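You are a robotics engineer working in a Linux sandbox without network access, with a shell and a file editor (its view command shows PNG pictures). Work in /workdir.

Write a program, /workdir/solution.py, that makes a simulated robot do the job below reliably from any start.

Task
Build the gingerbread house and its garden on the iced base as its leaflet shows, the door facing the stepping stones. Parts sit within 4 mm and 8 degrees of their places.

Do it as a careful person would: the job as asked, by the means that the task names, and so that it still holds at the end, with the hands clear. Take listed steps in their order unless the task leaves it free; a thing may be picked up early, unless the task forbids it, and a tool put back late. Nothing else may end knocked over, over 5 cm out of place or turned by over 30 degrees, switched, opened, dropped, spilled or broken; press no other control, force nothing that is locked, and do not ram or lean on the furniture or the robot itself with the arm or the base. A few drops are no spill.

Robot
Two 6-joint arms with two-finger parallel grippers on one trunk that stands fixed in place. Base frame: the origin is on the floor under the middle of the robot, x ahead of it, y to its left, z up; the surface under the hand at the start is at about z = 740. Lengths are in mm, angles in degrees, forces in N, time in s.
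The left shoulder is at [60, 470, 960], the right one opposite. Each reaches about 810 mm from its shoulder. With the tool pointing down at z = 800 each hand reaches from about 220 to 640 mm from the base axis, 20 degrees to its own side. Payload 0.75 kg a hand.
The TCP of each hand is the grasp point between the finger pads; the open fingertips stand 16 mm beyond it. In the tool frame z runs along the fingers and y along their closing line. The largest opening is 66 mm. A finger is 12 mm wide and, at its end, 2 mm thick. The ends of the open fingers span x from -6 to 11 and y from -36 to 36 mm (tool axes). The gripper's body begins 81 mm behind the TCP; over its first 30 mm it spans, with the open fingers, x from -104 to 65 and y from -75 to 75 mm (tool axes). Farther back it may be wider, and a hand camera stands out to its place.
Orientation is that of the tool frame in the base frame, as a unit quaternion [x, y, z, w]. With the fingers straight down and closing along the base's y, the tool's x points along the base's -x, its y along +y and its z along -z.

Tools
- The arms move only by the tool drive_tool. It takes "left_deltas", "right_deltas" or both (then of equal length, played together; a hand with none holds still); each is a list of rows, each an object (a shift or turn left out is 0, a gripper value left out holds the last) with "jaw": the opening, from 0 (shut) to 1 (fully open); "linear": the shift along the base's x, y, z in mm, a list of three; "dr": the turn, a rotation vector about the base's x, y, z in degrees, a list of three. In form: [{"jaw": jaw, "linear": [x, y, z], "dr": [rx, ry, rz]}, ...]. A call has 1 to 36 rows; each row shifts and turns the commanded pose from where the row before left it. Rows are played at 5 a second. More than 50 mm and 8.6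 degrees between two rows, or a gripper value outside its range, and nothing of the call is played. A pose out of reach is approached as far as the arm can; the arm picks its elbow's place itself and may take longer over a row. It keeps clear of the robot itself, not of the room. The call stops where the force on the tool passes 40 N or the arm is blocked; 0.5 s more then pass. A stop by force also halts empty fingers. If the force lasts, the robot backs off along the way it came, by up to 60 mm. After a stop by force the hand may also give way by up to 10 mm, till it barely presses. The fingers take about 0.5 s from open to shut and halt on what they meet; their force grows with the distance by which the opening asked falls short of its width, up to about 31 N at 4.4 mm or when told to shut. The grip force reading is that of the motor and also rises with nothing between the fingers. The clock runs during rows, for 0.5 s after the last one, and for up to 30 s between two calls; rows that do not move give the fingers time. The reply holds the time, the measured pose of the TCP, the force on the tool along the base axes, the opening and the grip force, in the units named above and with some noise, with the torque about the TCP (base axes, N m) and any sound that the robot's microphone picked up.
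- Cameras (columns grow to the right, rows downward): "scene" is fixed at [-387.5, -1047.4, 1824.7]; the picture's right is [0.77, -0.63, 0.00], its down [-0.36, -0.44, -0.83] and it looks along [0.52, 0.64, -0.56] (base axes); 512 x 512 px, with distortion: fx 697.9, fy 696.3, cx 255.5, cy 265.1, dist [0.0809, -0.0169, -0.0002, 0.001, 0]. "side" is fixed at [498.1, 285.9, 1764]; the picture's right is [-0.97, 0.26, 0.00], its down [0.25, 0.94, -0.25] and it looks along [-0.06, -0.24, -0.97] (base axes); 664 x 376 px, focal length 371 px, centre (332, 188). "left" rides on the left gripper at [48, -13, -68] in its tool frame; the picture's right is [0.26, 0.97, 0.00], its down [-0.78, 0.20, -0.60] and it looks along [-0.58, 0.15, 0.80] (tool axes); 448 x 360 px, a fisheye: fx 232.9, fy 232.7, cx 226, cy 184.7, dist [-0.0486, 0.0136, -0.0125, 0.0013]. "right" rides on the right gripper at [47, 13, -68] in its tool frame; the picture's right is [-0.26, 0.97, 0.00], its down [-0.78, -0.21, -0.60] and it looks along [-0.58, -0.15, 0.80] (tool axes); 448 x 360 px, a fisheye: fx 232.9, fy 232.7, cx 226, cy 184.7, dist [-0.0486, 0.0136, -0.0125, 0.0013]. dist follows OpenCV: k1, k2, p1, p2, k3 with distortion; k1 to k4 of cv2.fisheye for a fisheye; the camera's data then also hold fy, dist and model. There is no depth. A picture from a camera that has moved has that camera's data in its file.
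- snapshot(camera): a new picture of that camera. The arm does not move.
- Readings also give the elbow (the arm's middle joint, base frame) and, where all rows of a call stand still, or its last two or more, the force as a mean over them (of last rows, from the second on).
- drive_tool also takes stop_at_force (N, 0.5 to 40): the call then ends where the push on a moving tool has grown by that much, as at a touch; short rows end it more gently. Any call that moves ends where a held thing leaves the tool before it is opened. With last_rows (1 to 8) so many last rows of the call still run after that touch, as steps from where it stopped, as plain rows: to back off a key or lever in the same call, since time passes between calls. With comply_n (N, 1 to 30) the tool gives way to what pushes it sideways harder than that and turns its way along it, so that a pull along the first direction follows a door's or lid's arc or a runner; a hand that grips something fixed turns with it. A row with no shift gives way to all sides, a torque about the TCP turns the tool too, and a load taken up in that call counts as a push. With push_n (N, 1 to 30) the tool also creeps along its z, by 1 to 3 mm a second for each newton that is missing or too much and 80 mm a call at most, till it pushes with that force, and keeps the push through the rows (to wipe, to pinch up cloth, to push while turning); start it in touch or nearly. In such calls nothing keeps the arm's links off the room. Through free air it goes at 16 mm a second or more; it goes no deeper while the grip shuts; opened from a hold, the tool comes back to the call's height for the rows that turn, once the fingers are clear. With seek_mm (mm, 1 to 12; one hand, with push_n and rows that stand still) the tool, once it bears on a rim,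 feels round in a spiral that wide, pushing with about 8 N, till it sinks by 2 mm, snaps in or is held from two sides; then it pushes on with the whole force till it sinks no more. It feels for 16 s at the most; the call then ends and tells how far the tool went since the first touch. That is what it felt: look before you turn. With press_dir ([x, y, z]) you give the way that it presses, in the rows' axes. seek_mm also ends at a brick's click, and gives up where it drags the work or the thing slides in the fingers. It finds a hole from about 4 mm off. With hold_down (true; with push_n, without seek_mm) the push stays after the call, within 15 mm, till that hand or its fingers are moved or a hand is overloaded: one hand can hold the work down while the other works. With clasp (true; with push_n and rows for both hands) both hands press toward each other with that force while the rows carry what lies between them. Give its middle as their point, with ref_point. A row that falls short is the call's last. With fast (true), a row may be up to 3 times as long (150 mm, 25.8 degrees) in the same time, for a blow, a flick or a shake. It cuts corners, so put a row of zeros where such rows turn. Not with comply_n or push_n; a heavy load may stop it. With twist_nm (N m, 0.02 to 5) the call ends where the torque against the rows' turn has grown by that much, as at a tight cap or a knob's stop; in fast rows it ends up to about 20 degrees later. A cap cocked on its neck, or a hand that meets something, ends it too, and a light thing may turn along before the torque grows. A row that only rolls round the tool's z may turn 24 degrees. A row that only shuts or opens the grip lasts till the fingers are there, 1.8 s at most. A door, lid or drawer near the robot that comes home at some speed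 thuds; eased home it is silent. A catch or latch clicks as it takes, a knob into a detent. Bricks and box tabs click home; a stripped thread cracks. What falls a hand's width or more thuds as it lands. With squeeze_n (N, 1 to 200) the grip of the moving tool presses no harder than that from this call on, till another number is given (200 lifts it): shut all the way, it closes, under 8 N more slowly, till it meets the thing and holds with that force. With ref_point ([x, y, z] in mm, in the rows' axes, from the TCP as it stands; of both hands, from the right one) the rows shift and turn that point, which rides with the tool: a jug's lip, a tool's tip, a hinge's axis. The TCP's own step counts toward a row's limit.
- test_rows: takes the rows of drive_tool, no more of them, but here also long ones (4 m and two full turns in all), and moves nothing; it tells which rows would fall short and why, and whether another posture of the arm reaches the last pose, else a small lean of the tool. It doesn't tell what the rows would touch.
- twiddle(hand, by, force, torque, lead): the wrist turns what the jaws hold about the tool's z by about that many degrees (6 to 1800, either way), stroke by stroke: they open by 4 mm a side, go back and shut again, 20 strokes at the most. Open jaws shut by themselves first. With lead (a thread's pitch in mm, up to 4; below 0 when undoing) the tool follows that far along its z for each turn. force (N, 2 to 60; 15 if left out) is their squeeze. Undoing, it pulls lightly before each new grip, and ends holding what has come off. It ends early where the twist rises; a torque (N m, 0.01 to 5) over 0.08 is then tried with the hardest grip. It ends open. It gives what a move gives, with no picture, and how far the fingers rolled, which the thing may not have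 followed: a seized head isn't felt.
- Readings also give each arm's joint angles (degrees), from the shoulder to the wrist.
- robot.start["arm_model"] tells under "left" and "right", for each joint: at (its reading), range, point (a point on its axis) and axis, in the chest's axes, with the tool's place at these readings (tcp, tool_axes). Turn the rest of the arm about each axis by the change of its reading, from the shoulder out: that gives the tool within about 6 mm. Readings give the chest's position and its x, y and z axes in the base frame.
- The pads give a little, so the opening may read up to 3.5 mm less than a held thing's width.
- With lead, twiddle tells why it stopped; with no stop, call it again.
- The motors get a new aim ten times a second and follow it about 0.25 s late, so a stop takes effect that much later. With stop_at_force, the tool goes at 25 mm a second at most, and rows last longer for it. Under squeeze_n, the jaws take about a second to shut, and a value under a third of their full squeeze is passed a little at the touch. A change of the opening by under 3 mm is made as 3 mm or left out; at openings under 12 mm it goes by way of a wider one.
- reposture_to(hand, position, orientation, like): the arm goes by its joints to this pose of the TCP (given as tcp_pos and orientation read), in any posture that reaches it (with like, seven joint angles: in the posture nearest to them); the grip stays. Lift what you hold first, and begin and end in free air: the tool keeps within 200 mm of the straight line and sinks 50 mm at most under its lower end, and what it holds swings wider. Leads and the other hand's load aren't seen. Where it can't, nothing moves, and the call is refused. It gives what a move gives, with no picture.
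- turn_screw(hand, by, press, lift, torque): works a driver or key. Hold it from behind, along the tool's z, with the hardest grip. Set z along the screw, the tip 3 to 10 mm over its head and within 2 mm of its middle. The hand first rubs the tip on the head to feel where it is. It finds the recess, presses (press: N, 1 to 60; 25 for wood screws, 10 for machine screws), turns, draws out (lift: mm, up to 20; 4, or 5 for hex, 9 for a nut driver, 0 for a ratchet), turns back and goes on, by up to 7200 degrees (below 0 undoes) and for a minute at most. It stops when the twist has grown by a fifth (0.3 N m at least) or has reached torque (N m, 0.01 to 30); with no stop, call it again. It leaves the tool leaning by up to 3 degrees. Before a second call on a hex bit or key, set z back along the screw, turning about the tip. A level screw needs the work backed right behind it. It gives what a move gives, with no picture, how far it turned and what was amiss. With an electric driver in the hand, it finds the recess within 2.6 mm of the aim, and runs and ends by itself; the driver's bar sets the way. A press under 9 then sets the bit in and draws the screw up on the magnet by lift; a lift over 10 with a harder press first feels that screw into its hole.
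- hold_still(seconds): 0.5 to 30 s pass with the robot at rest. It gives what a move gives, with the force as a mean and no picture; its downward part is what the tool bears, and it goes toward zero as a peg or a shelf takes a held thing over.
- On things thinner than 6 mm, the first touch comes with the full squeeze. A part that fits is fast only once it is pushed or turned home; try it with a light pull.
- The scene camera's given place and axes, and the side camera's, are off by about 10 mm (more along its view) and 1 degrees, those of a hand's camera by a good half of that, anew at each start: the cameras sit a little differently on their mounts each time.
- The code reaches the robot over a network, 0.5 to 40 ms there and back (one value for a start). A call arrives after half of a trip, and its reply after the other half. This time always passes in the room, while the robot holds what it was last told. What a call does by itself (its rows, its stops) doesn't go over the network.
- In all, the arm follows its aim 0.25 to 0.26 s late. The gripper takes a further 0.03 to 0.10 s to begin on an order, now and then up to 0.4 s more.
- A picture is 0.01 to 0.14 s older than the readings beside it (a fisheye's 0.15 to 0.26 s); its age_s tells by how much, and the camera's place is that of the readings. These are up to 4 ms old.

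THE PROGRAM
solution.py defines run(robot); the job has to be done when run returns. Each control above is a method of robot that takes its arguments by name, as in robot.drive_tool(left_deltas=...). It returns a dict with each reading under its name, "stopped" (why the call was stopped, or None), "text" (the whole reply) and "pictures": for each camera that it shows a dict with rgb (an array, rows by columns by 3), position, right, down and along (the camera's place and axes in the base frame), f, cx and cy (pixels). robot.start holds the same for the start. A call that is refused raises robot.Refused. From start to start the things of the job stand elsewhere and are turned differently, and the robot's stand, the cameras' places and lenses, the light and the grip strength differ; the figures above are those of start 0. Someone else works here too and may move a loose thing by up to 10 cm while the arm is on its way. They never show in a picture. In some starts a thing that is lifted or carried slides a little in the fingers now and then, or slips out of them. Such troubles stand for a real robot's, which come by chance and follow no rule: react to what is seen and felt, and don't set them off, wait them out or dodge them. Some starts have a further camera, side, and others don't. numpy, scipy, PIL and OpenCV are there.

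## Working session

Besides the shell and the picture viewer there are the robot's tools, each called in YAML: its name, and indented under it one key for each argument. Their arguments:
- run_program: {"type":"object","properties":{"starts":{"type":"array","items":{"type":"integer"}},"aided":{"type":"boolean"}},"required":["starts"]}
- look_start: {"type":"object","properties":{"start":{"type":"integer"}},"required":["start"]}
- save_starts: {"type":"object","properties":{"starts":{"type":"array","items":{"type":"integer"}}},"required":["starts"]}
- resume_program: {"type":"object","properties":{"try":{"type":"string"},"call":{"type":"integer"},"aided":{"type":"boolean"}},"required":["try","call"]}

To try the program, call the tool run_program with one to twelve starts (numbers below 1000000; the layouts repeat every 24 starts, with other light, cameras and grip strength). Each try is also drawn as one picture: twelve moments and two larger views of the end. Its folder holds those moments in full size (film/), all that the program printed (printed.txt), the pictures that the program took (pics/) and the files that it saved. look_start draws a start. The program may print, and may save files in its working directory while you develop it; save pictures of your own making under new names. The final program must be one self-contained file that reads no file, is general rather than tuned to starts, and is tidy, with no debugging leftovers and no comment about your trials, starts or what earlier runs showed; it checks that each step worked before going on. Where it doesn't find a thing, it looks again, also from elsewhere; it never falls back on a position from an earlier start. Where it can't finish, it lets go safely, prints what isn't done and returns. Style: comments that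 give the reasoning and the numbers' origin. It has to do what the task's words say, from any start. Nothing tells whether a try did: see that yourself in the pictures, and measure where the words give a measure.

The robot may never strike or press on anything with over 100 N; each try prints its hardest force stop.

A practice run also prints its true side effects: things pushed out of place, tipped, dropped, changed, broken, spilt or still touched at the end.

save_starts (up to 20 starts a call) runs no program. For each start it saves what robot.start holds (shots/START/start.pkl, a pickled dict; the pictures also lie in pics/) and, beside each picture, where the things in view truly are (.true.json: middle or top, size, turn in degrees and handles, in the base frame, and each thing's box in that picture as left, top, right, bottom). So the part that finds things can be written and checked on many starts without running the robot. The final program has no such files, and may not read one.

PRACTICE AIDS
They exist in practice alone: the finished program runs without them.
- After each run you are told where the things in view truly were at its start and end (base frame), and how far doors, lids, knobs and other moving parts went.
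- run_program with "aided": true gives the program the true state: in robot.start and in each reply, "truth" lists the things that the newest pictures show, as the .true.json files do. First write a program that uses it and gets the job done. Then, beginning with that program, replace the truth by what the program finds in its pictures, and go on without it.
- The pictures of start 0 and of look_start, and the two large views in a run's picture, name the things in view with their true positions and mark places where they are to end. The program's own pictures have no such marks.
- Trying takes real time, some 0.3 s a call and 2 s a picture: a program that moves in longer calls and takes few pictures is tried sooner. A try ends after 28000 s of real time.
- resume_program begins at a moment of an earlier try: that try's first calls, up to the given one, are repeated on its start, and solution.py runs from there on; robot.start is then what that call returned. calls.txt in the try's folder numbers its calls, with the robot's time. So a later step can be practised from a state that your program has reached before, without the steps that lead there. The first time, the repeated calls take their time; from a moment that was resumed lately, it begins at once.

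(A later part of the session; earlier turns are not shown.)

```bash
cd /workdir; cat src/a_maths.py src/b_kin.py src/c_shapes.py
```

```text
"""Build the gingerbread house and its garden on the iced base, in the leaflet's order.

Units are mm, degrees and N. A pose is a 4x4 matrix; most helpers take whole stacks of them.
"""
import heapq
import itertools

import cv2
import numpy as np
from scipy.optimize import least_squares
from scipy.spatial.transform import Rotation

TABLE = 740.0   # height of the table top, from the task
X, Y, Z = np.eye(3)


class Trouble(Exception):
    """A step did not work out; the caller looks again and tries anew."""


# ---------------------------------------------------------------------------------------------
# Poses
# ---------------------------------------------------------------------------------------------

def shift(x=0.0, y=0.0, z=0.0):
    x, y, z = np.broadcast_arrays(x, y, z)
    pose = np.tile(np.eye(4), x.shape + (1, 1))
    pose[..., :3, 3] = np.stack([x, y, z], -1)
    return pose


def turn(axis, angle):
    """Rotation about axis 0, 1 or 2 (x, y or z)."""
    angle = np.radians(angle)
    pose = np.tile(np.eye(4), np.shape(angle) + (1, 1))
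    i, j = (axis + 1) % 3, (axis + 2) % 3
    pose[..., i, i] = pose[..., j, j] = np.cos(angle)
    pose[..., j, i] = np.sin(angle)
    pose[..., i, j] = -np.sin(angle)
    return pose


def flat(x, y, yaw, z=TABLE):
    return shift(x, y, z) @ turn(2, yaw)


def inverse(pose):
    out = np.array(pose)
    out[..., :3, :3] = np.swapaxes(pose[..., :3, :3], -1, -2)
    out[..., :3, 3] = -np.einsum('...ij,...j->...i', out[..., :3, :3], pose[..., :3, 3])
    return out


def apply(pose, points):
    """Points (n, 3) carried by one pose or by each pose of a stack; a single point works too."""
    points = np.asarray(points, float)
    if points.ndim == 1:
        return pose[..., :3, :3] @ points + pose[..., :3, 3]
    return points @ np.swapaxes(pose[..., :3, :3], -1, -2) + pose[..., None, :3, 3]


def nudge(step):
    """The pose for a shift step[:3] and a rotation vector step[3:]."""
    pose = shift(*step[:3])
    pose[:3, :3] = cv2.Rodrigues(np.radians(np.array(step[3:], float)))[0]
    return pose


def difference(a, b):
    """Shift and rotation vector, in the outer frame's axes, that lead from pose a to pose b."""
    rotation = Rotation.from_matrix(b[:3, :3] @ a[:3, :3].T).as_rotvec(degrees=True)
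    return np.r_[b[:3, 3] - a[:3, 3], rotation]


def moved(pose, step):
    """The pose shifted by step[:3] and turned about its own origin by step[3:] (outer axes)."""
    out = np.array(pose)
    out[..., :3, 3] += step[:3]
    if len(step) > 3:
        out[..., :3, :3] = nudge(step)[:3, :3] @ pose[..., :3, :3]
    return out


def raised(pose, height):
    return moved(pose, height * Z)


def norm(v):
    return np.linalg.norm(v, axis=-1)


def unit(v):
    return v / np.maximum(norm(v), 1e-9)[..., None]


def angle_between(a, b):
    return np.degrees(np.arccos(np.clip((unit(a) * unit(b)).sum(-1), -1, 1)))


def heading(v):
    return np.degrees(np.arctan2(v[..., 1], v[..., 0]))


def yaw_of(pose):
    return heading(pose[..., :3, 0])


def wrap(angle):
    return (angle + 180.0) % 360.0 - 180.0


def grid(*axes):
    """All combinations of the axes' values, as one flat array per axis."""
    return [a.ravel() for a in np.meshgrid(*axes, indexing='ij')]


def span(low, high, step):
    return np.arange(low, high + step / 2, step)


def aim(bearing, tilt=0.0, roll=0.0):
    """Tool orientation: fingers `tilt` off straight down, pointing out along `bearing`."""
    return turn(2, bearing) @ turn(1, 180.0 - np.asarray(tilt)) @ turn(2, roll)


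# ---------------------------------------------------------------------------------------------
# Kinematics (link lengths and joint ranges as robot.start["arm_model"] gives them)
# ---------------------------------------------------------------------------------------------

UPPER_ARM = np.array([59.55, 0.0, 300.0])
FOREARM, HAND = 300.0, 199.74
# The ranges less what a reading can be off the true angle. The wrist stays bent by 7 degrees or
# more: straight, it is singular and the two rolls would whirl.
JOINT_LOW = np.array([-100.0, -75.0, 14.0, -150.0, 7.0, -168.0])
JOINT_HIGH = np.array([170.0, 69.4, 170.0, 150.0, 120.0, 168.0])


class Chain:
    """One arm's joints: waist, shoulder, elbow, forearm roll, wrist bend, tool roll."""

    def __init__(self, name):
        self.sign = 1.0 if name == 'right' else -1.0
        self.shoulder = np.array([60.0, -470.0 * self.sign, 960.0])

    def links(self, q):
        """The frame after each joint, and last the tool's."""
        q = np.moveaxis(np.asarray(q, float), -1, 0)
        frames = [shift(*self.shoulder) @ turn(2, self.sign * q[0])]
        for step in (turn(1, q[1]), shift(*UPPER_ARM) @ turn(1, q[2]),
                     shift(z=FOREARM) @ turn(2, self.sign * q[3]), turn(1, q[4]),
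                     turn(2, self.sign * q[5]), shift(z=HAND)):
            frames.append(frames[-1] @ step)
        return frames

    def forward(self, q):
        return self.links(q)[-1]

    def jacobian(self, q, point=None):
        """Shift (mm) of a point on the tool and turn (degrees), per degree of each joint."""
        frames = self.links(q)
        point = frames[-1][:3, 3] if point is None else point
        axes = np.array([f[:3, k] * (self.sign if k == 2 else 1.0)
                         for f, k in zip(frames, (2, 1, 1, 2, 1, 2))])
        levers = point - np.array([f[:3, 3] for f in frames[:6]])
        return np.vstack([np.radians(np.cross(axes, levers)).T, axes.T])

    def solve(self, pose):
        """Joint angles (elbow up) for tool poses; beyond reach the elbow comes out straight."""
        wrist = pose[..., :3, 3] - HAND * pose[..., :3, 2] - self.shoulder
        upper, far = norm(UPPER_ARM), norm(wrist)
        crank = np.degrees(np.arctan2(UPPER_ARM[0], UPPER_ARM[2]))

        def corner(a, b, opposite):
            cosine = (a * a + b * b - opposite * opposite) / (2 * a * b)
            return np.degrees(np.arccos(np.clip(cosine, -1, 1)))

        waist = heading(wrist)
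        shoulder = angle_between(wrist, Z) - corner(upper, far, FOREARM) - crank
        elbow = 180.0 - corner(upper, FOREARM, far) + crank
        rest = inverse(turn(2, waist) @ turn(1, shoulder + elbow)) @ pose
        return np.stack([self.sign * waist, shoulder, elbow, self.sign * heading(rest[..., :3, 2]),
                         angle_between(rest[..., :3, 2], Z),
                         self.sign * np.degrees(np.arctan2(rest[..., 2, 1], -rest[..., 2, 0]))], -1)

    def lifted(self, pose, height):
        """A pose that much higher, and drawn in toward the shoulder as far as reach demands."""
        inward = unit((self.shoulder - pose[:3, 3]) * [1, 1, 0])
        tries = np.array([moved(pose, height * Z + d * inward) for d in (0, 15, 30, 60, 100)])
        q = self.solve(tries[np.argmax(self.slack(tries) > 0)])
        return self.forward(np.clip(q, JOINT_LOW, JOINT_HIGH))

    def slack(self, pose):
        """Degrees left to the nearest joint limit; below 0 the pose is out of reach."""
        q = self.solve(pose)
        return np.minimum(q - JOINT_LOW - [0, 0, 6, 0, 0, 0], JOINT_HIGH - q).min(-1)


# ---------------------------------------------------------------------------------------------
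# The kit's shapes, measured on close-up pictures of its parts
# ---------------------------------------------------------------------------------------------

class Solid:
    """An outline in x and z, either `thick` along y or, without that, spun about z."""
    CELL, RIM = 0.5, 60.0   # the distance map's cell size and how far it extends past the outline

    def __init__(self, half, thick=None):
        half = np.array(half, float)
        self.half, self.thick = half, thick
        self.outline = np.vstack([half, [p * [-1, 1] for p in half[::-1] if p[0] > 0]])
        self.low, high = self.outline.min(0) - self.RIM, self.outline.max(0) + self.RIM
        inside = np.zeros(np.ceil((high - self.low) / self.CELL).astype(int)[::-1], np.uint8)
        corners = np.round((self.outline - self.low) / self.CELL * 16).astype(np.int32)
        cv2.fillPoly(inside, [corners], 1, shift=4)
        outward, inward = (cv2.distanceTransform(m, cv2.DIST_L2, 5) for m in (1 - inside, inside))
        self.map = (outward - np.maximum(inward - 1, 0)) * self.CELL
        width, bottom, top = half[:, 0].max(), half[:, 1].min(), half[:, 1].max()
        self.centre = np.array([0.0, 0.0, (bottom + top) / 2])
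        self.size = np.array([width, thick / 2 if thick else width, (top - bottom) / 2])

    def planar(self, x, z):
        """Distance from the outline, negative inside; never more than about RIM."""
        rows, columns = self.map.shape
        i = np.clip((z - self.low[1]) / self.CELL + 0.5, 0, rows - 1).astype(np.intp)
        j = np.clip((x - self.low[0]) / self.CELL + 0.5, 0, columns - 1).astype(np.intp)
        return self.map[i, j]

    def distance(self, p):
        if self.thick is None:
            return self.planar(np.hypot(p[..., 0], p[..., 1]), p[..., 2])
        a, b = self.planar(p[..., 0], p[..., 2]), np.abs(p[..., 1]) - self.thick / 2
        return np.hypot(np.maximum(a, 0), np.maximum(b, 0)) + np.minimum(np.maximum(a, b), 0)


def box(x, y, z):
    return Solid([(x / 2, 0), (x / 2, z)], y)


# Each kind is a list of solids in one frame: z up, the origin in the middle of its underside
# (a lollipop's in its ball, the candy stick's halfway along).
BALL, BALL_RADIUS = 51.5, 11.5   # a lollipop's ball: height of its middle over the stick's end
SOLIDS = {
    'wall': [Solid([(54, 0), (54, 60), (45.6, 60), (44.1, 57), (44.1, 32), (35.9, 32), (35.9, 57),
                    (34.4, 60)], 7)],
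    'window gable': [Solid([(36.4, 0), (37.9, 3), (37.9, 23.3), (46.1, 23.3), (46.1, 3), (47.6, 0),
                            (55.5, 0), (55.5, 20), (59.5, 34), (66.8, 42.5), (61.5, 46),
                            (56, 42.3), (0, 90)], 7)],
    'footed tree': [Solid([(15, 0), (15, 9), (26, 9), (15.5, 31), (20.3, 31), (11, 49.5),
                           (15, 49.5), (8.5, 66), (3.6, 53), (3.6, 38)], 6)],
    'pointed tree': [Solid([(3.6, 29.5), (3.6, 3), (5.1, 0), (26, 0), (15.5, 22), (20.3, 22),
                            (11, 40.5), (15, 40.5), (0, 74)], 6)],
    'fence': [Solid([(25, 0), (25, 32), (19.35, 38), (13.7, 32), (13.7, 21), (5.65, 21),
                     (5.65, 32), (0, 38)], 6)],
    'roof': [box(73, 120, 6), Solid([(9.3, 6), (9.3, 20), (6.5, 25), (0, 31)])],
    'candy stick': [Solid([(4.5, -55), (4.5, 55)])],
    'lollipop': [Solid([(1.2, -BALL), (2.3, 1.5 - BALL)] + [
        (BALL_RADIUS * np.sin(a), -BALL_RADIUS * np.cos(a)) for a in np.linspace(0.2, np.pi, 16)])],
    'stem': [Solid([(3.6, 0), (3.6, 9), (8.6, 9), (9.3, 14), (6.3, 33), (3.8, 33), (3.8, 40),
                    (2.3, 42.6)])],
    'cap': [Solid([(14.5, 0), (13.6, 5), (9, 13)])],
    'base': [box(268, 200, 2), box(256, 188, 18)],
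    'rack': [box(277, 198, 16)],
    'block': [box(80, 190, 20)],
    'leaflet': [Solid([(125, 0), (0, 270)], 420)],   # an A3 card that leans back on its stand
}
SOLIDS['door gable'] = [Solid([(0, 39), (6.3, 37.3), (10.8, 32.8), (12.5, 26.5), (12.5, 0)]
                              + [tuple(p) for p in SOLIDS['window gable'][0].half], 7)]
PLATES = ('wall', 'window gable', 'door gable', 'footed tree', 'pointed tree', 'fence')
HOLDERS = ('base', 'rack', 'block')

# The base: x toward the trees, -y toward the fences. Slots (x, y, size in x and y) and holes
# (x, y, radius) are 9 mm deep and leave a part 0.6 mm of play to each side.
BASE_TOP, SLOT_DEPTH = 18.0, 9.0
SLOTS = [(-77, 28, 8.2, 109.3), (7, 28, 8.2, 109.3), (90, 57, 31.3, 7.2), (90, -18, 31.3, 7.2),
         (-95, -81, 51.3, 7.2), (30, -81, 51.3, 7.2), (92, -81, 51.3, 7.2)]
HOLES = [(-85, -52, 2.8), (2, -52, 2.8), (43, -47, 4.4)]
STONES = [(-35, -30, 6.1), (-39, -46, 6.1), (-32, -62, 6.1), (-35, -80, 6.1)]
SUNK = BASE_TOP - SLOT_DEPTH
PITCH = 40.4   # of the gables' slopes
# A roof lies on the slopes with its eave in the gables' hooks, scallops hanging down.
ROOF_SEAT = shift(56, 0, BASE_TOP + 42.3) @ turn(1, PITCH) @ shift(-36.5)

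# The leaflet, picture by picture: what goes where on the base. The order within a picture is free.
LEAFLET = [
    [('wall', flat(x, 28, 90, SUNK)) for x in (-77, 7)],
    [('window gable', flat(-35, 68, 0, BASE_TOP)), ('door gable', flat(-35, -12, 0, BASE_TOP))],
    [('roof', flat(-35, 28, yaw, 0) @ ROOF_SEAT) for yaw in (0, 180)],
    [('candy stick', shift(-35, 28, BASE_TOP + 97) @ turn(0, 90))],
    [('footed tree', flat(90, y, 0, SUNK)) for y in (57, -18)],
    [('pointed tree', flat(90, y, 90, BASE_TOP)) for y in (57, -18)],
    [('stem', shift(43, -47, SUNK))] + [('lollipop', shift(x, -52, SUNK + BALL)) for x in (-85, 2)],
    [('cap', shift(43, -47, SUNK + 33))],
    [('fence', flat(x, -81, 0, SUNK)) for x in (-95, 30, 92)],
]
PARTS = sum(LEAFLET, [])

# The ways in which a loose part lies on a level top, as its pose over that top.
RESTS = {kind: [shift(z=SOLIDS[kind][0].thick / 2) @ turn(0, 90)] for kind in PLATES}
RESTS.update({'roof': [shift()], 'candy stick': [shift(z=4.5) @ turn(0, 90)],
              'lollipop': [shift(z=BALL_RADIUS) @ turn(0, 79.4)],
              'stem': [shift(), shift(z=9.2) @ turn(0, 99) @ shift(z=-14)],
              'cap': [shift(), shift(z=13) @ turn(0, 180)]})


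class Thing:
    """Something on the table or in a hand."""

    def __init__(self, kind, pose):
        self.kind, self.pose = kind, pose
        self.seat = None   # once built in: its pose on the base
        solids = SOLIDS[kind]
        low = np.min([solid.centre - solid.size for solid in solids], axis=0)
        high = np.max([solid.centre + solid.size for solid in solids], axis=0)
        self.middle, self.size = (low + high) / 2, (high - low) / 2

    @property
    def centre(self):
        return apply(self.pose, self.middle)

    def distance(self, points, within=55.0):
        """From the surface, negative inside; past `within` the bounding box stands in for it."""
        local = (points - self.pose[:3, 3]) @ self.pose[:3, :3]
        out = norm(np.maximum(np.abs(local - self.middle) - self.size, 0))
        near = out < within
        out[near] = np.min([solid.distance(local[near]) for solid in SOLIDS[self.kind]], axis=0)
        return out


# ---------------------------------------------------------------------------------------------
# The hand as a cloud of balls (x, y, z, radius in the tool frame)
# ---------------------------------------------------------------------------------------------

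TIP_X, TIP_Z, TIP_HALF = 3.3, 15.5, 5.4   # middle and half width of a fingertip's edge


def finger_balls():
    """A finger is a wedge that widens by 0.3 and thickens by 0.36 mm for each mm from its tip."""
    balls = []
    for depth in (1, 3, 6, 10, 14, 19, 25, 32, 40, 50, 60, 72, 85):
        grown = min(depth, 68)
        radius, half = 1 + 0.14 * grown, TIP_HALF + 0.3 * grown
        for x in np.linspace(radius - half, half - radius, 4):
            balls.append((TIP_X - 0.03 * grown + x, 0.08 * grown + radius, TIP_Z - depth, radius))
    return np.array(balls)


FINGER = finger_balls()
BODY = np.array([(0, y, -97, 21) for y in span(-57, 57, 19)]                     # rail
                + [(0, 0, z, 34) for z in (-125, -160, -195)]                    # motor, wrist
                + [(-45, 0, -122, 20), (-80, -6, -116, 26), (-80, 6, -116, 26)]  # housing
                + [(50, y, -73, 14) for y in (-13, 13)] + [(35, 0, -95, 16)])    # camera


HAND_BALLS = np.vstack([FINGER, FINGER * [1, -1, 1, 1], BODY])
OPEN = 66.0   # the largest opening


def hand_balls(gap):
    """The balls at one opening, or at each of many."""
    sides = np.repeat([0.5, -0.5, 0], [len(FINGER), len(FINGER), len(BODY)])
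    return HAND_BALLS + np.multiply.outer(gap, np.outer(sides, [0, 1, 0, 0]))


def carried(pose, balls):
    points = apply(pose, balls[..., :3])
    return np.concatenate([points, np.broadcast_to(balls[..., 3:], points.shape[:-1] + (1,))], -1)


def part_balls(solid):
    """Balls along a solid's rim, or along its axis if it is round."""
    if solid.thick is None:
        heights = np.linspace(solid.half[0, 1], solid.half[-1, 1], 14)[1:-1]
        return np.c_[0 * heights, 0 * heights, heights, np.interp(heights, *solid.half.T[::-1])]
    points, normals = along(np.vstack([solid.outline, solid.outline[:1]]), 14)
    radius = min(solid.size)
    if solid.size[2] == radius:   # a slab that lies flat
        x, y = grid(*(np.linspace(radius - s, s - radius, 6) for s in solid.size[:2]))
        return np.c_[x, y, 0 * x + radius, 0 * x + radius]
    return np.insert(points - radius * normals, [1, 2], [0, radius], axis=1)


def along(corners, step):
    """Points along an open, anticlockwise 2D polyline, each with its outward normal."""
    points, normals = [], []
    for a, b in zip(corners[:-1], corners[1:]):
        count = max(1, round(norm(b - a) / step))
        points += [a + (b - a) * (k + 0.5) / count for k in range(count)]
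        normals += [unit(b - a)[::-1] * [1, -1]] * count
    return np.array(points), np.array(normals)


FOREARM_BALLS = np.array([(0, 0, z, 38.0) for z in span(0, 300, 37.5)])
PART_BALLS = {kind: np.vstack([part_balls(solid) for solid in solids])
              for kind, solids in SOLIDS.items()}
```

```bash
cd /workdir; cat src/d_edges.py src/e_vision.py
```

```text
# ---------------------------------------------------------------------------------------------
# The edges by which each kind shows in a picture
# ---------------------------------------------------------------------------------------------
# An edge sample is a row of ten numbers: a point, two unit vectors and a flag. On a solid the
# vectors are the normals of the faces that meet there, and the sample shows where the camera sees
# just one of them. With the flag set it is painted on a face: the vectors are that face's normal
# and the way out of the coloured patch.

def samples(points, first, second, painted=False):
    points, first, second = (a.reshape(-1, 3) for a in np.broadcast_arrays(points, first, second))
    return np.c_[points, first, second, np.full(len(points), float(painted))]


def placed(pose, edges):
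    first, second = (edges[:, k:k + 3] @ pose[:3, :3].T for k in (3, 6))
    return np.c_[apply(pose, edges[:, :3]), first, second, edges[:, 9]]


def solid_edges(solid, step=3.5):
    if solid.thick:
        loop = np.vstack([solid.outline, solid.outline[:1]])
        points, normals = (np.insert(a, 1, 0, axis=1) for a in along(loop, step))
        corners, sides = np.insert(solid.outline, 1, 0, axis=1), along(loop, 1e6)[1]
        sides = np.insert(sides, 1, 0, axis=1)
        return np.vstack([row for side in (Y, -Y) for row in (
            samples(points + side * solid.thick / 2, normals, side),
            samples(corners + side * solid.thick / 5, sides, np.roll(sides, 1, axis=0)))])

    def spun(flat_points, offset=0.0):
        return apply(turn(2, span(0, 345, 15) + offset), np.insert(flat_points, 1, 0, axis=1))

    points, normals = along(solid.half, step)
    sides = np.vstack([[0, -1], along(solid.half, 1e6)[1], [0, 1]])
    rims = solid.half[:, 0] > 2
    return np.vstack([samples(spun(points), spun(normals, -7.5), spun(normals, 7.5)),
                      samples(*(spun(a[rims]) for a in (solid.half, sides[:-1], sides[1:])))])


def opening_edges(corners, height, step):
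    """The rim of a slot, hole or stone in a level face whose colour lies outside it."""
    points, normals = along(np.vstack([corners, corners[:1]]), step)
    return samples(np.insert(points, 2, height, axis=1), Z, -np.insert(normals, 2, 0, axis=1), True)


def slot_edges(x, y, length, width, height):
    corners = np.array([(1, -1), (1, 1), (-1, 1), (-1, -1)]) * [length / 2, width / 2] + [x, y]
    return opening_edges(corners, height, 4.0 if max(length, width) < 60 else 7.0)


def hole_edges(x, y, radius, height):
    corners = apply(turn(2, span(0, 324, 36)), X * radius / np.cos(np.radians(18)))[:, :2]
    return opening_edges(corners + [x, y], height, 1e6)


def top_edges(solid, step):
    edges = solid_edges(solid, step)
    return edges[edges[:, 2] > solid.half[:, 1].max() - 0.1]


def scallop_edges():
    """A roof's icing: four rows of six arcs, 2.2 mm wide, that bulge toward the eave."""
    row, arc, phase = grid((-28.5, -12, 4.5, 21), span(-47, 47, 18.8), (-0.3, -0.1, 0.1, 0.3))
    points = np.c_[row + 10.5 * np.cos(np.pi * phase), arc + 18.8 * phase, 0 * row + 6.8]
    out = unit(np.c_[0 * row + 18.8, 10.5 * np.pi * np.sin(np.pi * phase), 0 * row])
    return np.vstack([samples(points + 1.1 * side * out, Z, side * out, True) for side in (1, -1)])


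def lollipop_edges():
    edges = solid_edges(SOLIDS['lollipop'][0])
    on_ball = edges[:, 2] > 1 - BALL_RADIUS
    return {'orange': edges[on_ball], 'sugar': edges[~on_ball]}


def dot_edges(height):
    """The round sweet on both faces of a gable, which tells the two gables apart."""
    out = apply(turn(1, span(0, 345, 15)), X)
    return np.vstack([samples(5.3 * out + height * Z + 4.2 * side, side, out, True)
                      for side in (Y, -Y)])


def leaflet_edges():
    """The card's foot and the lower half of its two sides."""
    face, slant = unit(np.array([-270.0, 0, 125])), unit(np.array([125.0, 0, 270]))
    sides = [samples(span(5, 150, 10)[:, None] * slant - 125 * X + 210 * out, face, out, True)
             for out in (Y, -Y)]
    return np.vstack([samples(span(-200, 200, 20)[:, None] * Y - 125 * X + Z, face, -slant, True),
                      *sides])


RACK_TOP, RACK_SLOTS = 16.0, span(-123, 123, 41)
EDGES = {kind: {colour: solid_edges(SOLIDS[kind][0], step)} for kind, colour, step in (
    ('wall', 'ginger', 5), ('window gable', 'ginger', 5),
    ('footed tree', 'green', 3.5), ('pointed tree', 'green', 3.5), ('fence', 'cocoa', 3.5),
    ('stem', 'cream', 2.5), ('cap', 'red', 2.5))}
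EDGES['door gable'] = {'ginger': np.array([edge for edge in EDGES['window gable']['ginger']
                                           if norm(edge[:3]) > 14]), 'red': dot_edges(59)}
EDGES['window gable']['green'] = dot_edges(62)
EDGES['leaflet'] = {'sugar': leaflet_edges()}
EDGES['lollipop'] = lollipop_edges()
EDGES['roof'] = {'ginger': solid_edges(SOLIDS['roof'][0], 7), 'sugar': scallop_edges()}
EDGES['candy stick'] = {'red': np.vstack([   # bands of 10 mm, red and white by turns
    solid_edges(Solid([(4.5, z - 5), (4.5, z + 5)])) for z in span(-50, 50, 20)])}
EDGES['base'] = {'white': np.vstack([top_edges(SOLIDS['base'][1], 12)]
                                    + [slot_edges(*slot, BASE_TOP) for slot in SLOTS]
                                    + [hole_edges(*hole, BASE_TOP) for hole in HOLES + STONES])}
EDGES['rack'] = {'wood': np.vstack([top_edges(SOLIDS['rack'][0], 14)] + [
    slot_edges(x, 0, 8.2, 186, RACK_TOP) for x in RACK_SLOTS])}
# The block is nearly of the table's colour; its holes and the sweets on it make it stand out.
EDGES['block'] = {
    'wood': np.vstack([solid_edges(SOLIDS['block'][0], 9)] + [
        hole_edges(-18, y, radius, 20) for y, radius in ((69, 2.8), (23, 2.8), (-23, 4.4))]),
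    'red': np.vstack([placed(shift(27.5, 0, 24.5) @ turn(0, 90), EDGES['candy stick']['red']),
                      placed(shift(-18, -68, 20), EDGES['cap']['red'])])}


# ---------------------------------------------------------------------------------------------
# Pictures
# ---------------------------------------------------------------------------------------------

# A colour is a list of limits (a, b, l, c): each asks that a ln(R/G) + b ln(G/B) + l ln(G/level)
# + c be positive, and is met in full at 0.5. `level` is the green of the table in that picture.
COLOURS = {
    'white': [(0, -1.3, 1.3, 0.2)],
    'sugar': [(-3, -3, 1, 1.0)],
    'wood': [(-3, -3, 0.6, 1.7), (0, 6, 0, -0.6), (5, 0, 0, 0.3), (0, 0, 1.5, 1.5)],
    'ginger': [(9, -5, 0, -1.1), (7, 0, 0, -1.8), (-2, 2, 0, 1.0)],
    'green': [(-4, 1, 0, -0.7)],
    'cocoa': [(7, -4.5, -1, -0.75), (0, 0, -2, -0.3), (6, 0, 0, -0.5)],
    'orange': [(4, 2.5, 1.2, -2.9), (-2, 3, 0, 0.3)],
    'red': [(3, -3, 0, -0.75)],
    'cream': [(-5, -2, 0.3, 1.25), (0, 10, 0, -0.35), (8, 0, 0, 0.8), (0, 0, 2, 1.6)],
}


class View:
    """One picture of a hand camera, with the camera's pose (x right, y down, z along)."""
    FIELD = 57.0   # degrees off the axis at which the fisheye's round picture ends

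    def __init__(self, picture, pose, hands):
        self.rgb, self.pose, self.hands = np.float32(picture['rgb']), pose, hands
        self.focal = np.array([picture['f'], picture['fy']])
        self.middle = np.array([picture['cx'], picture['cy']])
        self.lens = [*picture['dist'][3::-1], 1.0]
        self.balance = np.ones(3, np.float32)
        self.maps = {}

    @property
    def eye(self):
        return self.pose[:3, 3]

    def project(self, points):
        local = (points - self.eye) @ self.pose[:3, :3]
        sideways = norm(local[..., :2]) + 1e-9
        angle = np.minimum(np.arctan2(sideways, local[..., 2]), 1.3)
        scale = angle * np.polyval(self.lens, angle ** 2) / sideways
        return local[..., :2] * scale[..., None] * self.focal + self.middle

    def frames(self, points):
        """Which points fall within the picture, a few pixels from its border."""
        pixels = self.project(points)
        return ((angle_between(points - self.eye, self.pose[:3, 2]) < self.FIELD)
                & (pixels > 4).all(-1) & (pixels < np.array(self.rgb.shape[1::-1]) - 5).all(-1))

    def shows(self, points, things=()):
        return self.frames(points) & in_sight(self.eye, points, self.hands, things)

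    def tints(self):
        """ln(R/G), ln(G/B) and ln(G/level) for each pixel; the 6 keeps dark grain quiet."""
        logs = np.log(cv2.GaussianBlur(self.rgb, (0, 0), 0.6) * self.balance + 6)
        red, green, blue = np.moveaxis(logs, -1, 0)
        wooden = (green - blue > 0.25) & (red - green > 0.15) & (red - green < 0.5)
        level = np.percentile(green[wooden], 60) if wooden.mean() > 0.01 else np.log(110)
        return np.dstack([red - green, green - blue, green - level])

    def likeness(self, colour):
        """How much each pixel looks like that colour, from 0 to 1."""
        if 'tints' not in self.maps:
            self.maps['tints'] = self.tints()
        if colour not in self.maps:
            limits = np.float32(COLOURS[colour])
            worst = (self.maps['tints'] @ limits[:, :3].T + limits[:, 3]).min(-1)
            self.maps[colour] = np.clip(worst + 0.5, 0, 1)
        return self.maps[colour]

    def slope(self, colour, blur):
        """The gradient of the blurred likeness, scaled to 1 across a clean edge."""
        smooth = cv2.GaussianBlur(self.likeness(colour), (0, 0), blur)
        return cv2.merge([cv2.Sobel(smooth, -1, k, 1 - k, ksize=1, scale=1.25 * np.hypot(blur, 1))
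                          for k in (1, 0)])


def in_sight(eye, points, balls, things):
    """Which points the eye sees past the balls (the arms) and the things."""
    reach = norm(eye - points)
    way = (eye - points) / reach[:, None]
    centres = balls[:, :3] - eye
    depth = np.clip(-way @ centres.T, 0, reach[:, None])
    miss = (centres ** 2).sum(1) + depth * (depth + 2 * way @ centres.T)
    free = (miss > (balls[:, 3] + 1) ** 2).all(1)
    steps = np.r_[span(1.5, 30, 1.5), span(34, 150, 4)]   # finer than the thinnest plate
    for thing in things:
        nearest = np.clip(((thing.centre - points) * way).sum(1), 0, reach)[:, None] * way + points
        rays = np.flatnonzero(free & (norm(nearest - thing.centre) < norm(thing.size)))
        if len(rays):
            marched = points[rays, None] + way[rays, None] * steps[:, None]
            free[rays] = (thing.distance(marched, 0.5) > -0.3).all(1)
    return free


def sample(image, pixels):
    pixels = np.float32(pixels)
    return cv2.remap(image, pixels[..., 0], pixels[..., 1], cv2.INTER_LINEAR,
                     borderMode=cv2.BORDER_REPLICATE)


def showing(edges, eye):
    """The edge samples that face an eye: their points, the ways out across them, their courses."""
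    points, first, second, painted = edges[:, :3], edges[:, 3:6], edges[:, 6:9], edges[:, 9] > 0
    sight = unit(eye - points)
    a, b = (first * sight).sum(1, keepdims=True), (second * sight).sum(1, keepdims=True)
    out = unit(np.sign(a) * (a * second - b * first))
    keep = np.where(painted, a[:, 0] > 0.3, (a * b)[:, 0] < 0)
    return points[keep], out[keep], unit(np.cross(out, sight))[keep]


class Trace:
    """Where one colour's edges of a thing should lie in one view, and how they move with it."""

    def __init__(self, view, colour, thing, pivot, others):
        self.view, self.colour = view, colour
        eye = apply(inverse(thing.pose), view.eye)
        points, out, course = showing(EDGES[thing.kind][colour], eye)
        points = apply(thing.pose, points)
        out, course = out @ thing.pose[:3, :3].T, course @ thing.pose[:3, :3].T
        seen = view.shows(points + 0.8 * out, [thing, *others])
        points, out, course = points[seen], out[seen], course[seen]
        self.points, self.pixels = points, view.project(points)
        self.course = unit(view.project(points + 0.1 * course) - self.pixels)
        self.out = self.course[:, ::-1] * [1, -1]
        self.out *= np.sign(((view.project(points + 0.1 * out) - self.pixels) * self.out).sum(1)
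                            )[:, None]
        axes = pivot[:3, :3].T[:, None]
        levers = np.radians(np.cross(axes, points - pivot[:3, 3]))
        moves = np.concatenate([axes + 0 * points, levers])
        self.motion = (view.project(points + 0.1 * moves) - self.pixels) / 0.1   # (6, n, 2)

    def agreement(self, steps, slope):
        """For each small step of the thing, the colour's summed fall across the edges."""
        pixels = self.pixels + np.tensordot(steps, self.motion, 1)
        return -(sample(slope, pixels) * np.float32(self.out)).sum((1, 2))

    def offsets(self, reach):
        """Pixels outward to the likeliest edge on each sample's normal, and how sure each is."""
        ticks = span(-reach - 2, reach + 2, 0.5)
        line = self.pixels[:, None] + ticks[:, None] * self.out[:, None]
        rgb = sum(sample(self.view.rgb, line + k * self.course[:, None]) for k in (-1, 0, 1)) / 3
        like = sample(self.view.likeness(self.colour), line)
        contrast = norm(rgb[:, 3:] - rgb[:, :-3])   # over 1.5 px, about the lens's blur
        contrast = (contrast[:, 1:] + contrast[:, :-1])[:, 2:-2] / 2
        inner, outer = like[:, :-8] / 2 + like[:, 1:-7] / 2, like[:, 8:] / 2 + like[:, 7:-1] / 2
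        # The colour should end here; a mere change of shade within it counts for less.
        fitting = np.clip(0.25 * inner + 1.5 * (inner - outer), 0, 1)
        best = np.clip((np.sqrt(contrast) * fitting).argmax(1), 1, contrast.shape[1] - 2)
        rows = np.arange(len(best))
        for _ in range(2):   # the colours choose the edge, the contrast's peak places it
            best = np.clip(best - 1 + np.argmax([contrast[rows, best + k] for k in (-1, 0, 1)], 0),
                           1, contrast.shape[1] - 2)
        before, peak, after = (contrast[rows, best + k] for k in (-1, 0, 1))
        fraction = 0.5 * (before - after) / np.minimum(before - 2 * peak + after, -1e-6)
        sure = fitting[rows, best] * np.clip(peak / 20 - 0.25, 0, 1) * (np.abs(fraction) <= 0.5)
        return ticks[4:-4][best] + 0.5 * np.clip(fraction, -0.5, 0.5), sure


class Fit:
    """A thing's pose, fitted to pictures from a guess.

    `spread` tells how far off the guess may be, as six deviations along and about the axes of
    `pivot`. The result has `pose`, `count` (edge samples in sight), `match` (the share of them
    that lie on a fitting edge) and `information` (what the pictures tell of the six values).
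    """

    def __init__(self, kind, guess, views, spread, others=(), pivot=None):
        self.thing, self.guess, self.views, self.others = Thing(kind, guess), guess, views, others
        self.pivot = guess if pivot is None else pivot
        self.spread, self.step = np.array(spread, float), np.zeros(6)
        self.count, self.match, self.information = 0, 0.0, np.zeros((6, 6))
        self.search()
        for reach in (3.0, 2.0, 1.5):
            self.refine(reach)
        self.thing.pose = self.pose

    @property
    def pose(self):
        return self.pivot @ nudge(self.step) @ inverse(self.pivot) @ self.guess

    @property
    def doubt(self):
        return np.sqrt(np.diag(np.linalg.inv(self.information + np.diag(self.spread ** -2))))

    def traces(self):
        self.thing.pose = self.pose
        pivot = self.pivot @ shift(*self.step[:3])
        traces = [Trace(view, colour, self.thing, pivot, self.others)
                  for view in self.views for colour in EDGES[self.thing.kind]]
        return [trace for trace in traces if len(trace.pixels)]

    def search(self):
        """Try many steps, then ever closer ones around the best, on ever sharper pictures."""
        random = np.random.default_rng(0)
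        for blur, shares in ((3.0, (1.0, 0.45, 0.25)), (1.2, (0.2, 0.1, 0.05))):
            traces, best = self.traces(), np.zeros((1, 6))
            count = sum(len(trace.pixels) for trace in traces)
            if not count:
                return
            slopes = [trace.view.slope(trace.colour, blur) for trace in traces]
            for share in shares:
                size = 1200 if share == 1 else 300
                steps = np.vstack([best, best[random.integers(len(best), size=size)]
                                   + random.normal(size=(size, 6)) * self.spread * share])
                score = sum(t.agreement(steps, slope) for t, slope in zip(traces, slopes)) / count
                score -= 0.003 * (((self.step + steps) / self.spread) ** 2).sum(1)
                best = steps[np.argsort(-score)[:12]]
            self.step = self.step + best[0]

    def refine(self, reach):
        traces = self.traces()
        self.count, self.match = sum(len(trace.pixels) for trace in traces), 0.0
        if self.count < 8:
            return
        offsets, sure = np.hstack([trace.offsets(reach) for trace in traces])
        rates = np.hstack([(trace.motion * trace.out).sum(-1) for trace in traces]).T
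        prior, change = np.diag(self.spread ** -2), np.zeros(6)
        for _ in range(6):
            # Errors of neighbouring samples go together, so each counts as if good to 0.6 px.
            weights = sure / (1 + ((offsets - rates @ change) / (0.35 * reach)) ** 2) / 0.6 ** 2
            self.information = rates.T @ (rates * weights[:, None])
            change = np.linalg.solve(self.information + prior,
                                     rates.T @ (weights * offsets) - prior @ self.step)
        self.step = self.step + change
        self.match = np.mean(np.minimum(2 * sure, 1) * (np.abs(offsets - rates @ change) < 1.0))


def mosaic(views, colours, ground, others=()):
    """The likeness to each colour at a level grid of points, from the views that show it best."""
    coarse = ground[::4, ::4]
    total, maps = 1e-12, np.zeros((len(colours), *ground.shape[:2]), np.float32)
    for view in views:
        # Near and steep views show the most, and smear upright things the least.
        weight = ((view.eye[2] - coarse[..., 2]) * 250 / norm(coarse - view.eye) ** 2) ** 8
        weight *= view.shows(coarse.reshape(-1, 3), others).reshape(weight.shape)
        weight, pixels = (cv2.warpAffine(np.float32(a), np.eye(2, 3) * 4, ground.shape[1::-1],
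                                         borderMode=cv2.BORDER_REPLICATE)
                          for a in (weight, view.project(coarse)))
        total = total + weight
        maps += weight * [sample(view.likeness(colour), pixels) for colour in colours]
    return maps / total


def sweep(kind, rest, views, others=(), count=3, allowed=None):
    """Likely poses, best first, for a thing that lies as in pose `rest`, anywhere on the table.

    The views are laid onto the level of its edges and matched with those edges at every yaw.
    `allowed` tells for a grid of points where the thing's middle may be.
    """
    thing = Thing(kind, rest)
    size, rest = norm(thing.size), moved(rest, thing.centre * [-1, -1, 0])
    cell = 3.0 if size > 90 else 2.0 if size > 60 else 1.6
    marks, is_round = {}, SOLIDS[kind][0].thick is None and abs(rest[2, 2]) > 0.99
    for colour, edges in EDGES[kind].items():
        if is_round:   # of its rims only the widest stands out from above
            edges = edges[norm(edges[:, :2]) > 0.8 * thing.size[0]]
        points, out, _ = showing(edges, apply(inverse(rest), rest[:3, 3] + [30, 20, 3000]))
        if len(points):
            marks[colour] = apply(rest, points), out @ rest[:3, :3].T
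    level = np.median(np.vstack([points for points, _ in marks.values()])[:, 2])
    ground = np.stack(np.broadcast_arrays(span(150, 850, cell), span(-560, 540, cell)[:, None],
                                          level), -1)
    maps = [cv2.GaussianBlur(image, (0, 0), 0.8) for image in mosaic(views, marks, ground, others)]
    half = int(size / cell) + 6
    best, best_yaw = np.zeros(ground.shape[:2], np.float32), np.zeros(ground.shape[:2])
    for yaw in [0] if is_round else np.linspace(0, 360, int(2.6 * size / cell), endpoint=False):
        score = 0.0
        for image, (points, out) in zip(maps, marks.values()):
            stencil = np.zeros((2 * half + 1,) * 2, np.float32)
            for cells, weight in ((-1, 1.0), (1, -0.5), (3, -0.5)):
                spots = np.int32(np.round(apply(turn(2, yaw), points / cell + cells * out))) + half
                np.add.at(stencil, (spots[:, 1], spots[:, 0]), weight / len(spots) / len(marks))
            score = score + cv2.filter2D(image, -1, stencil)
        best_yaw[score > best], best = yaw, np.maximum(best, score)
    if allowed:
        best *= allowed(ground)
    poses = []
    while len(poses) < count and best.max() > 0.04:
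        row, column = np.unravel_index(best.argmax(), best.shape)
        poses.append(flat(*ground[row, column, :2], best_yaw[row, column], 0) @ rest)
        cv2.circle(best, (int(column), int(row)), int(min(size / 2, 30) / cell) + 2, 0, -1)
    return poses


def agreements(kind, poses, views, blur):
    """For poses that are turned much alike: how many edge samples the views bear out."""
    scores, middle = np.zeros(len(poses)), poses[len(poses) // 2]
    for view in views:
        for colour, edges in EDGES[kind].items():
            points, out, _ = showing(edges, apply(inverse(middle), view.eye))
            spots = apply(poses, points)
            seen = view.frames(spots)
            if seen.any():
                pixels = view.project(spots)
                out = unit(view.project(apply(poses, points + 0.1 * out)) - pixels)
                scores -= (seen * (sample(view.slope(colour, blur), pixels) * out).sum(-1)).sum(1)
    return scores
```

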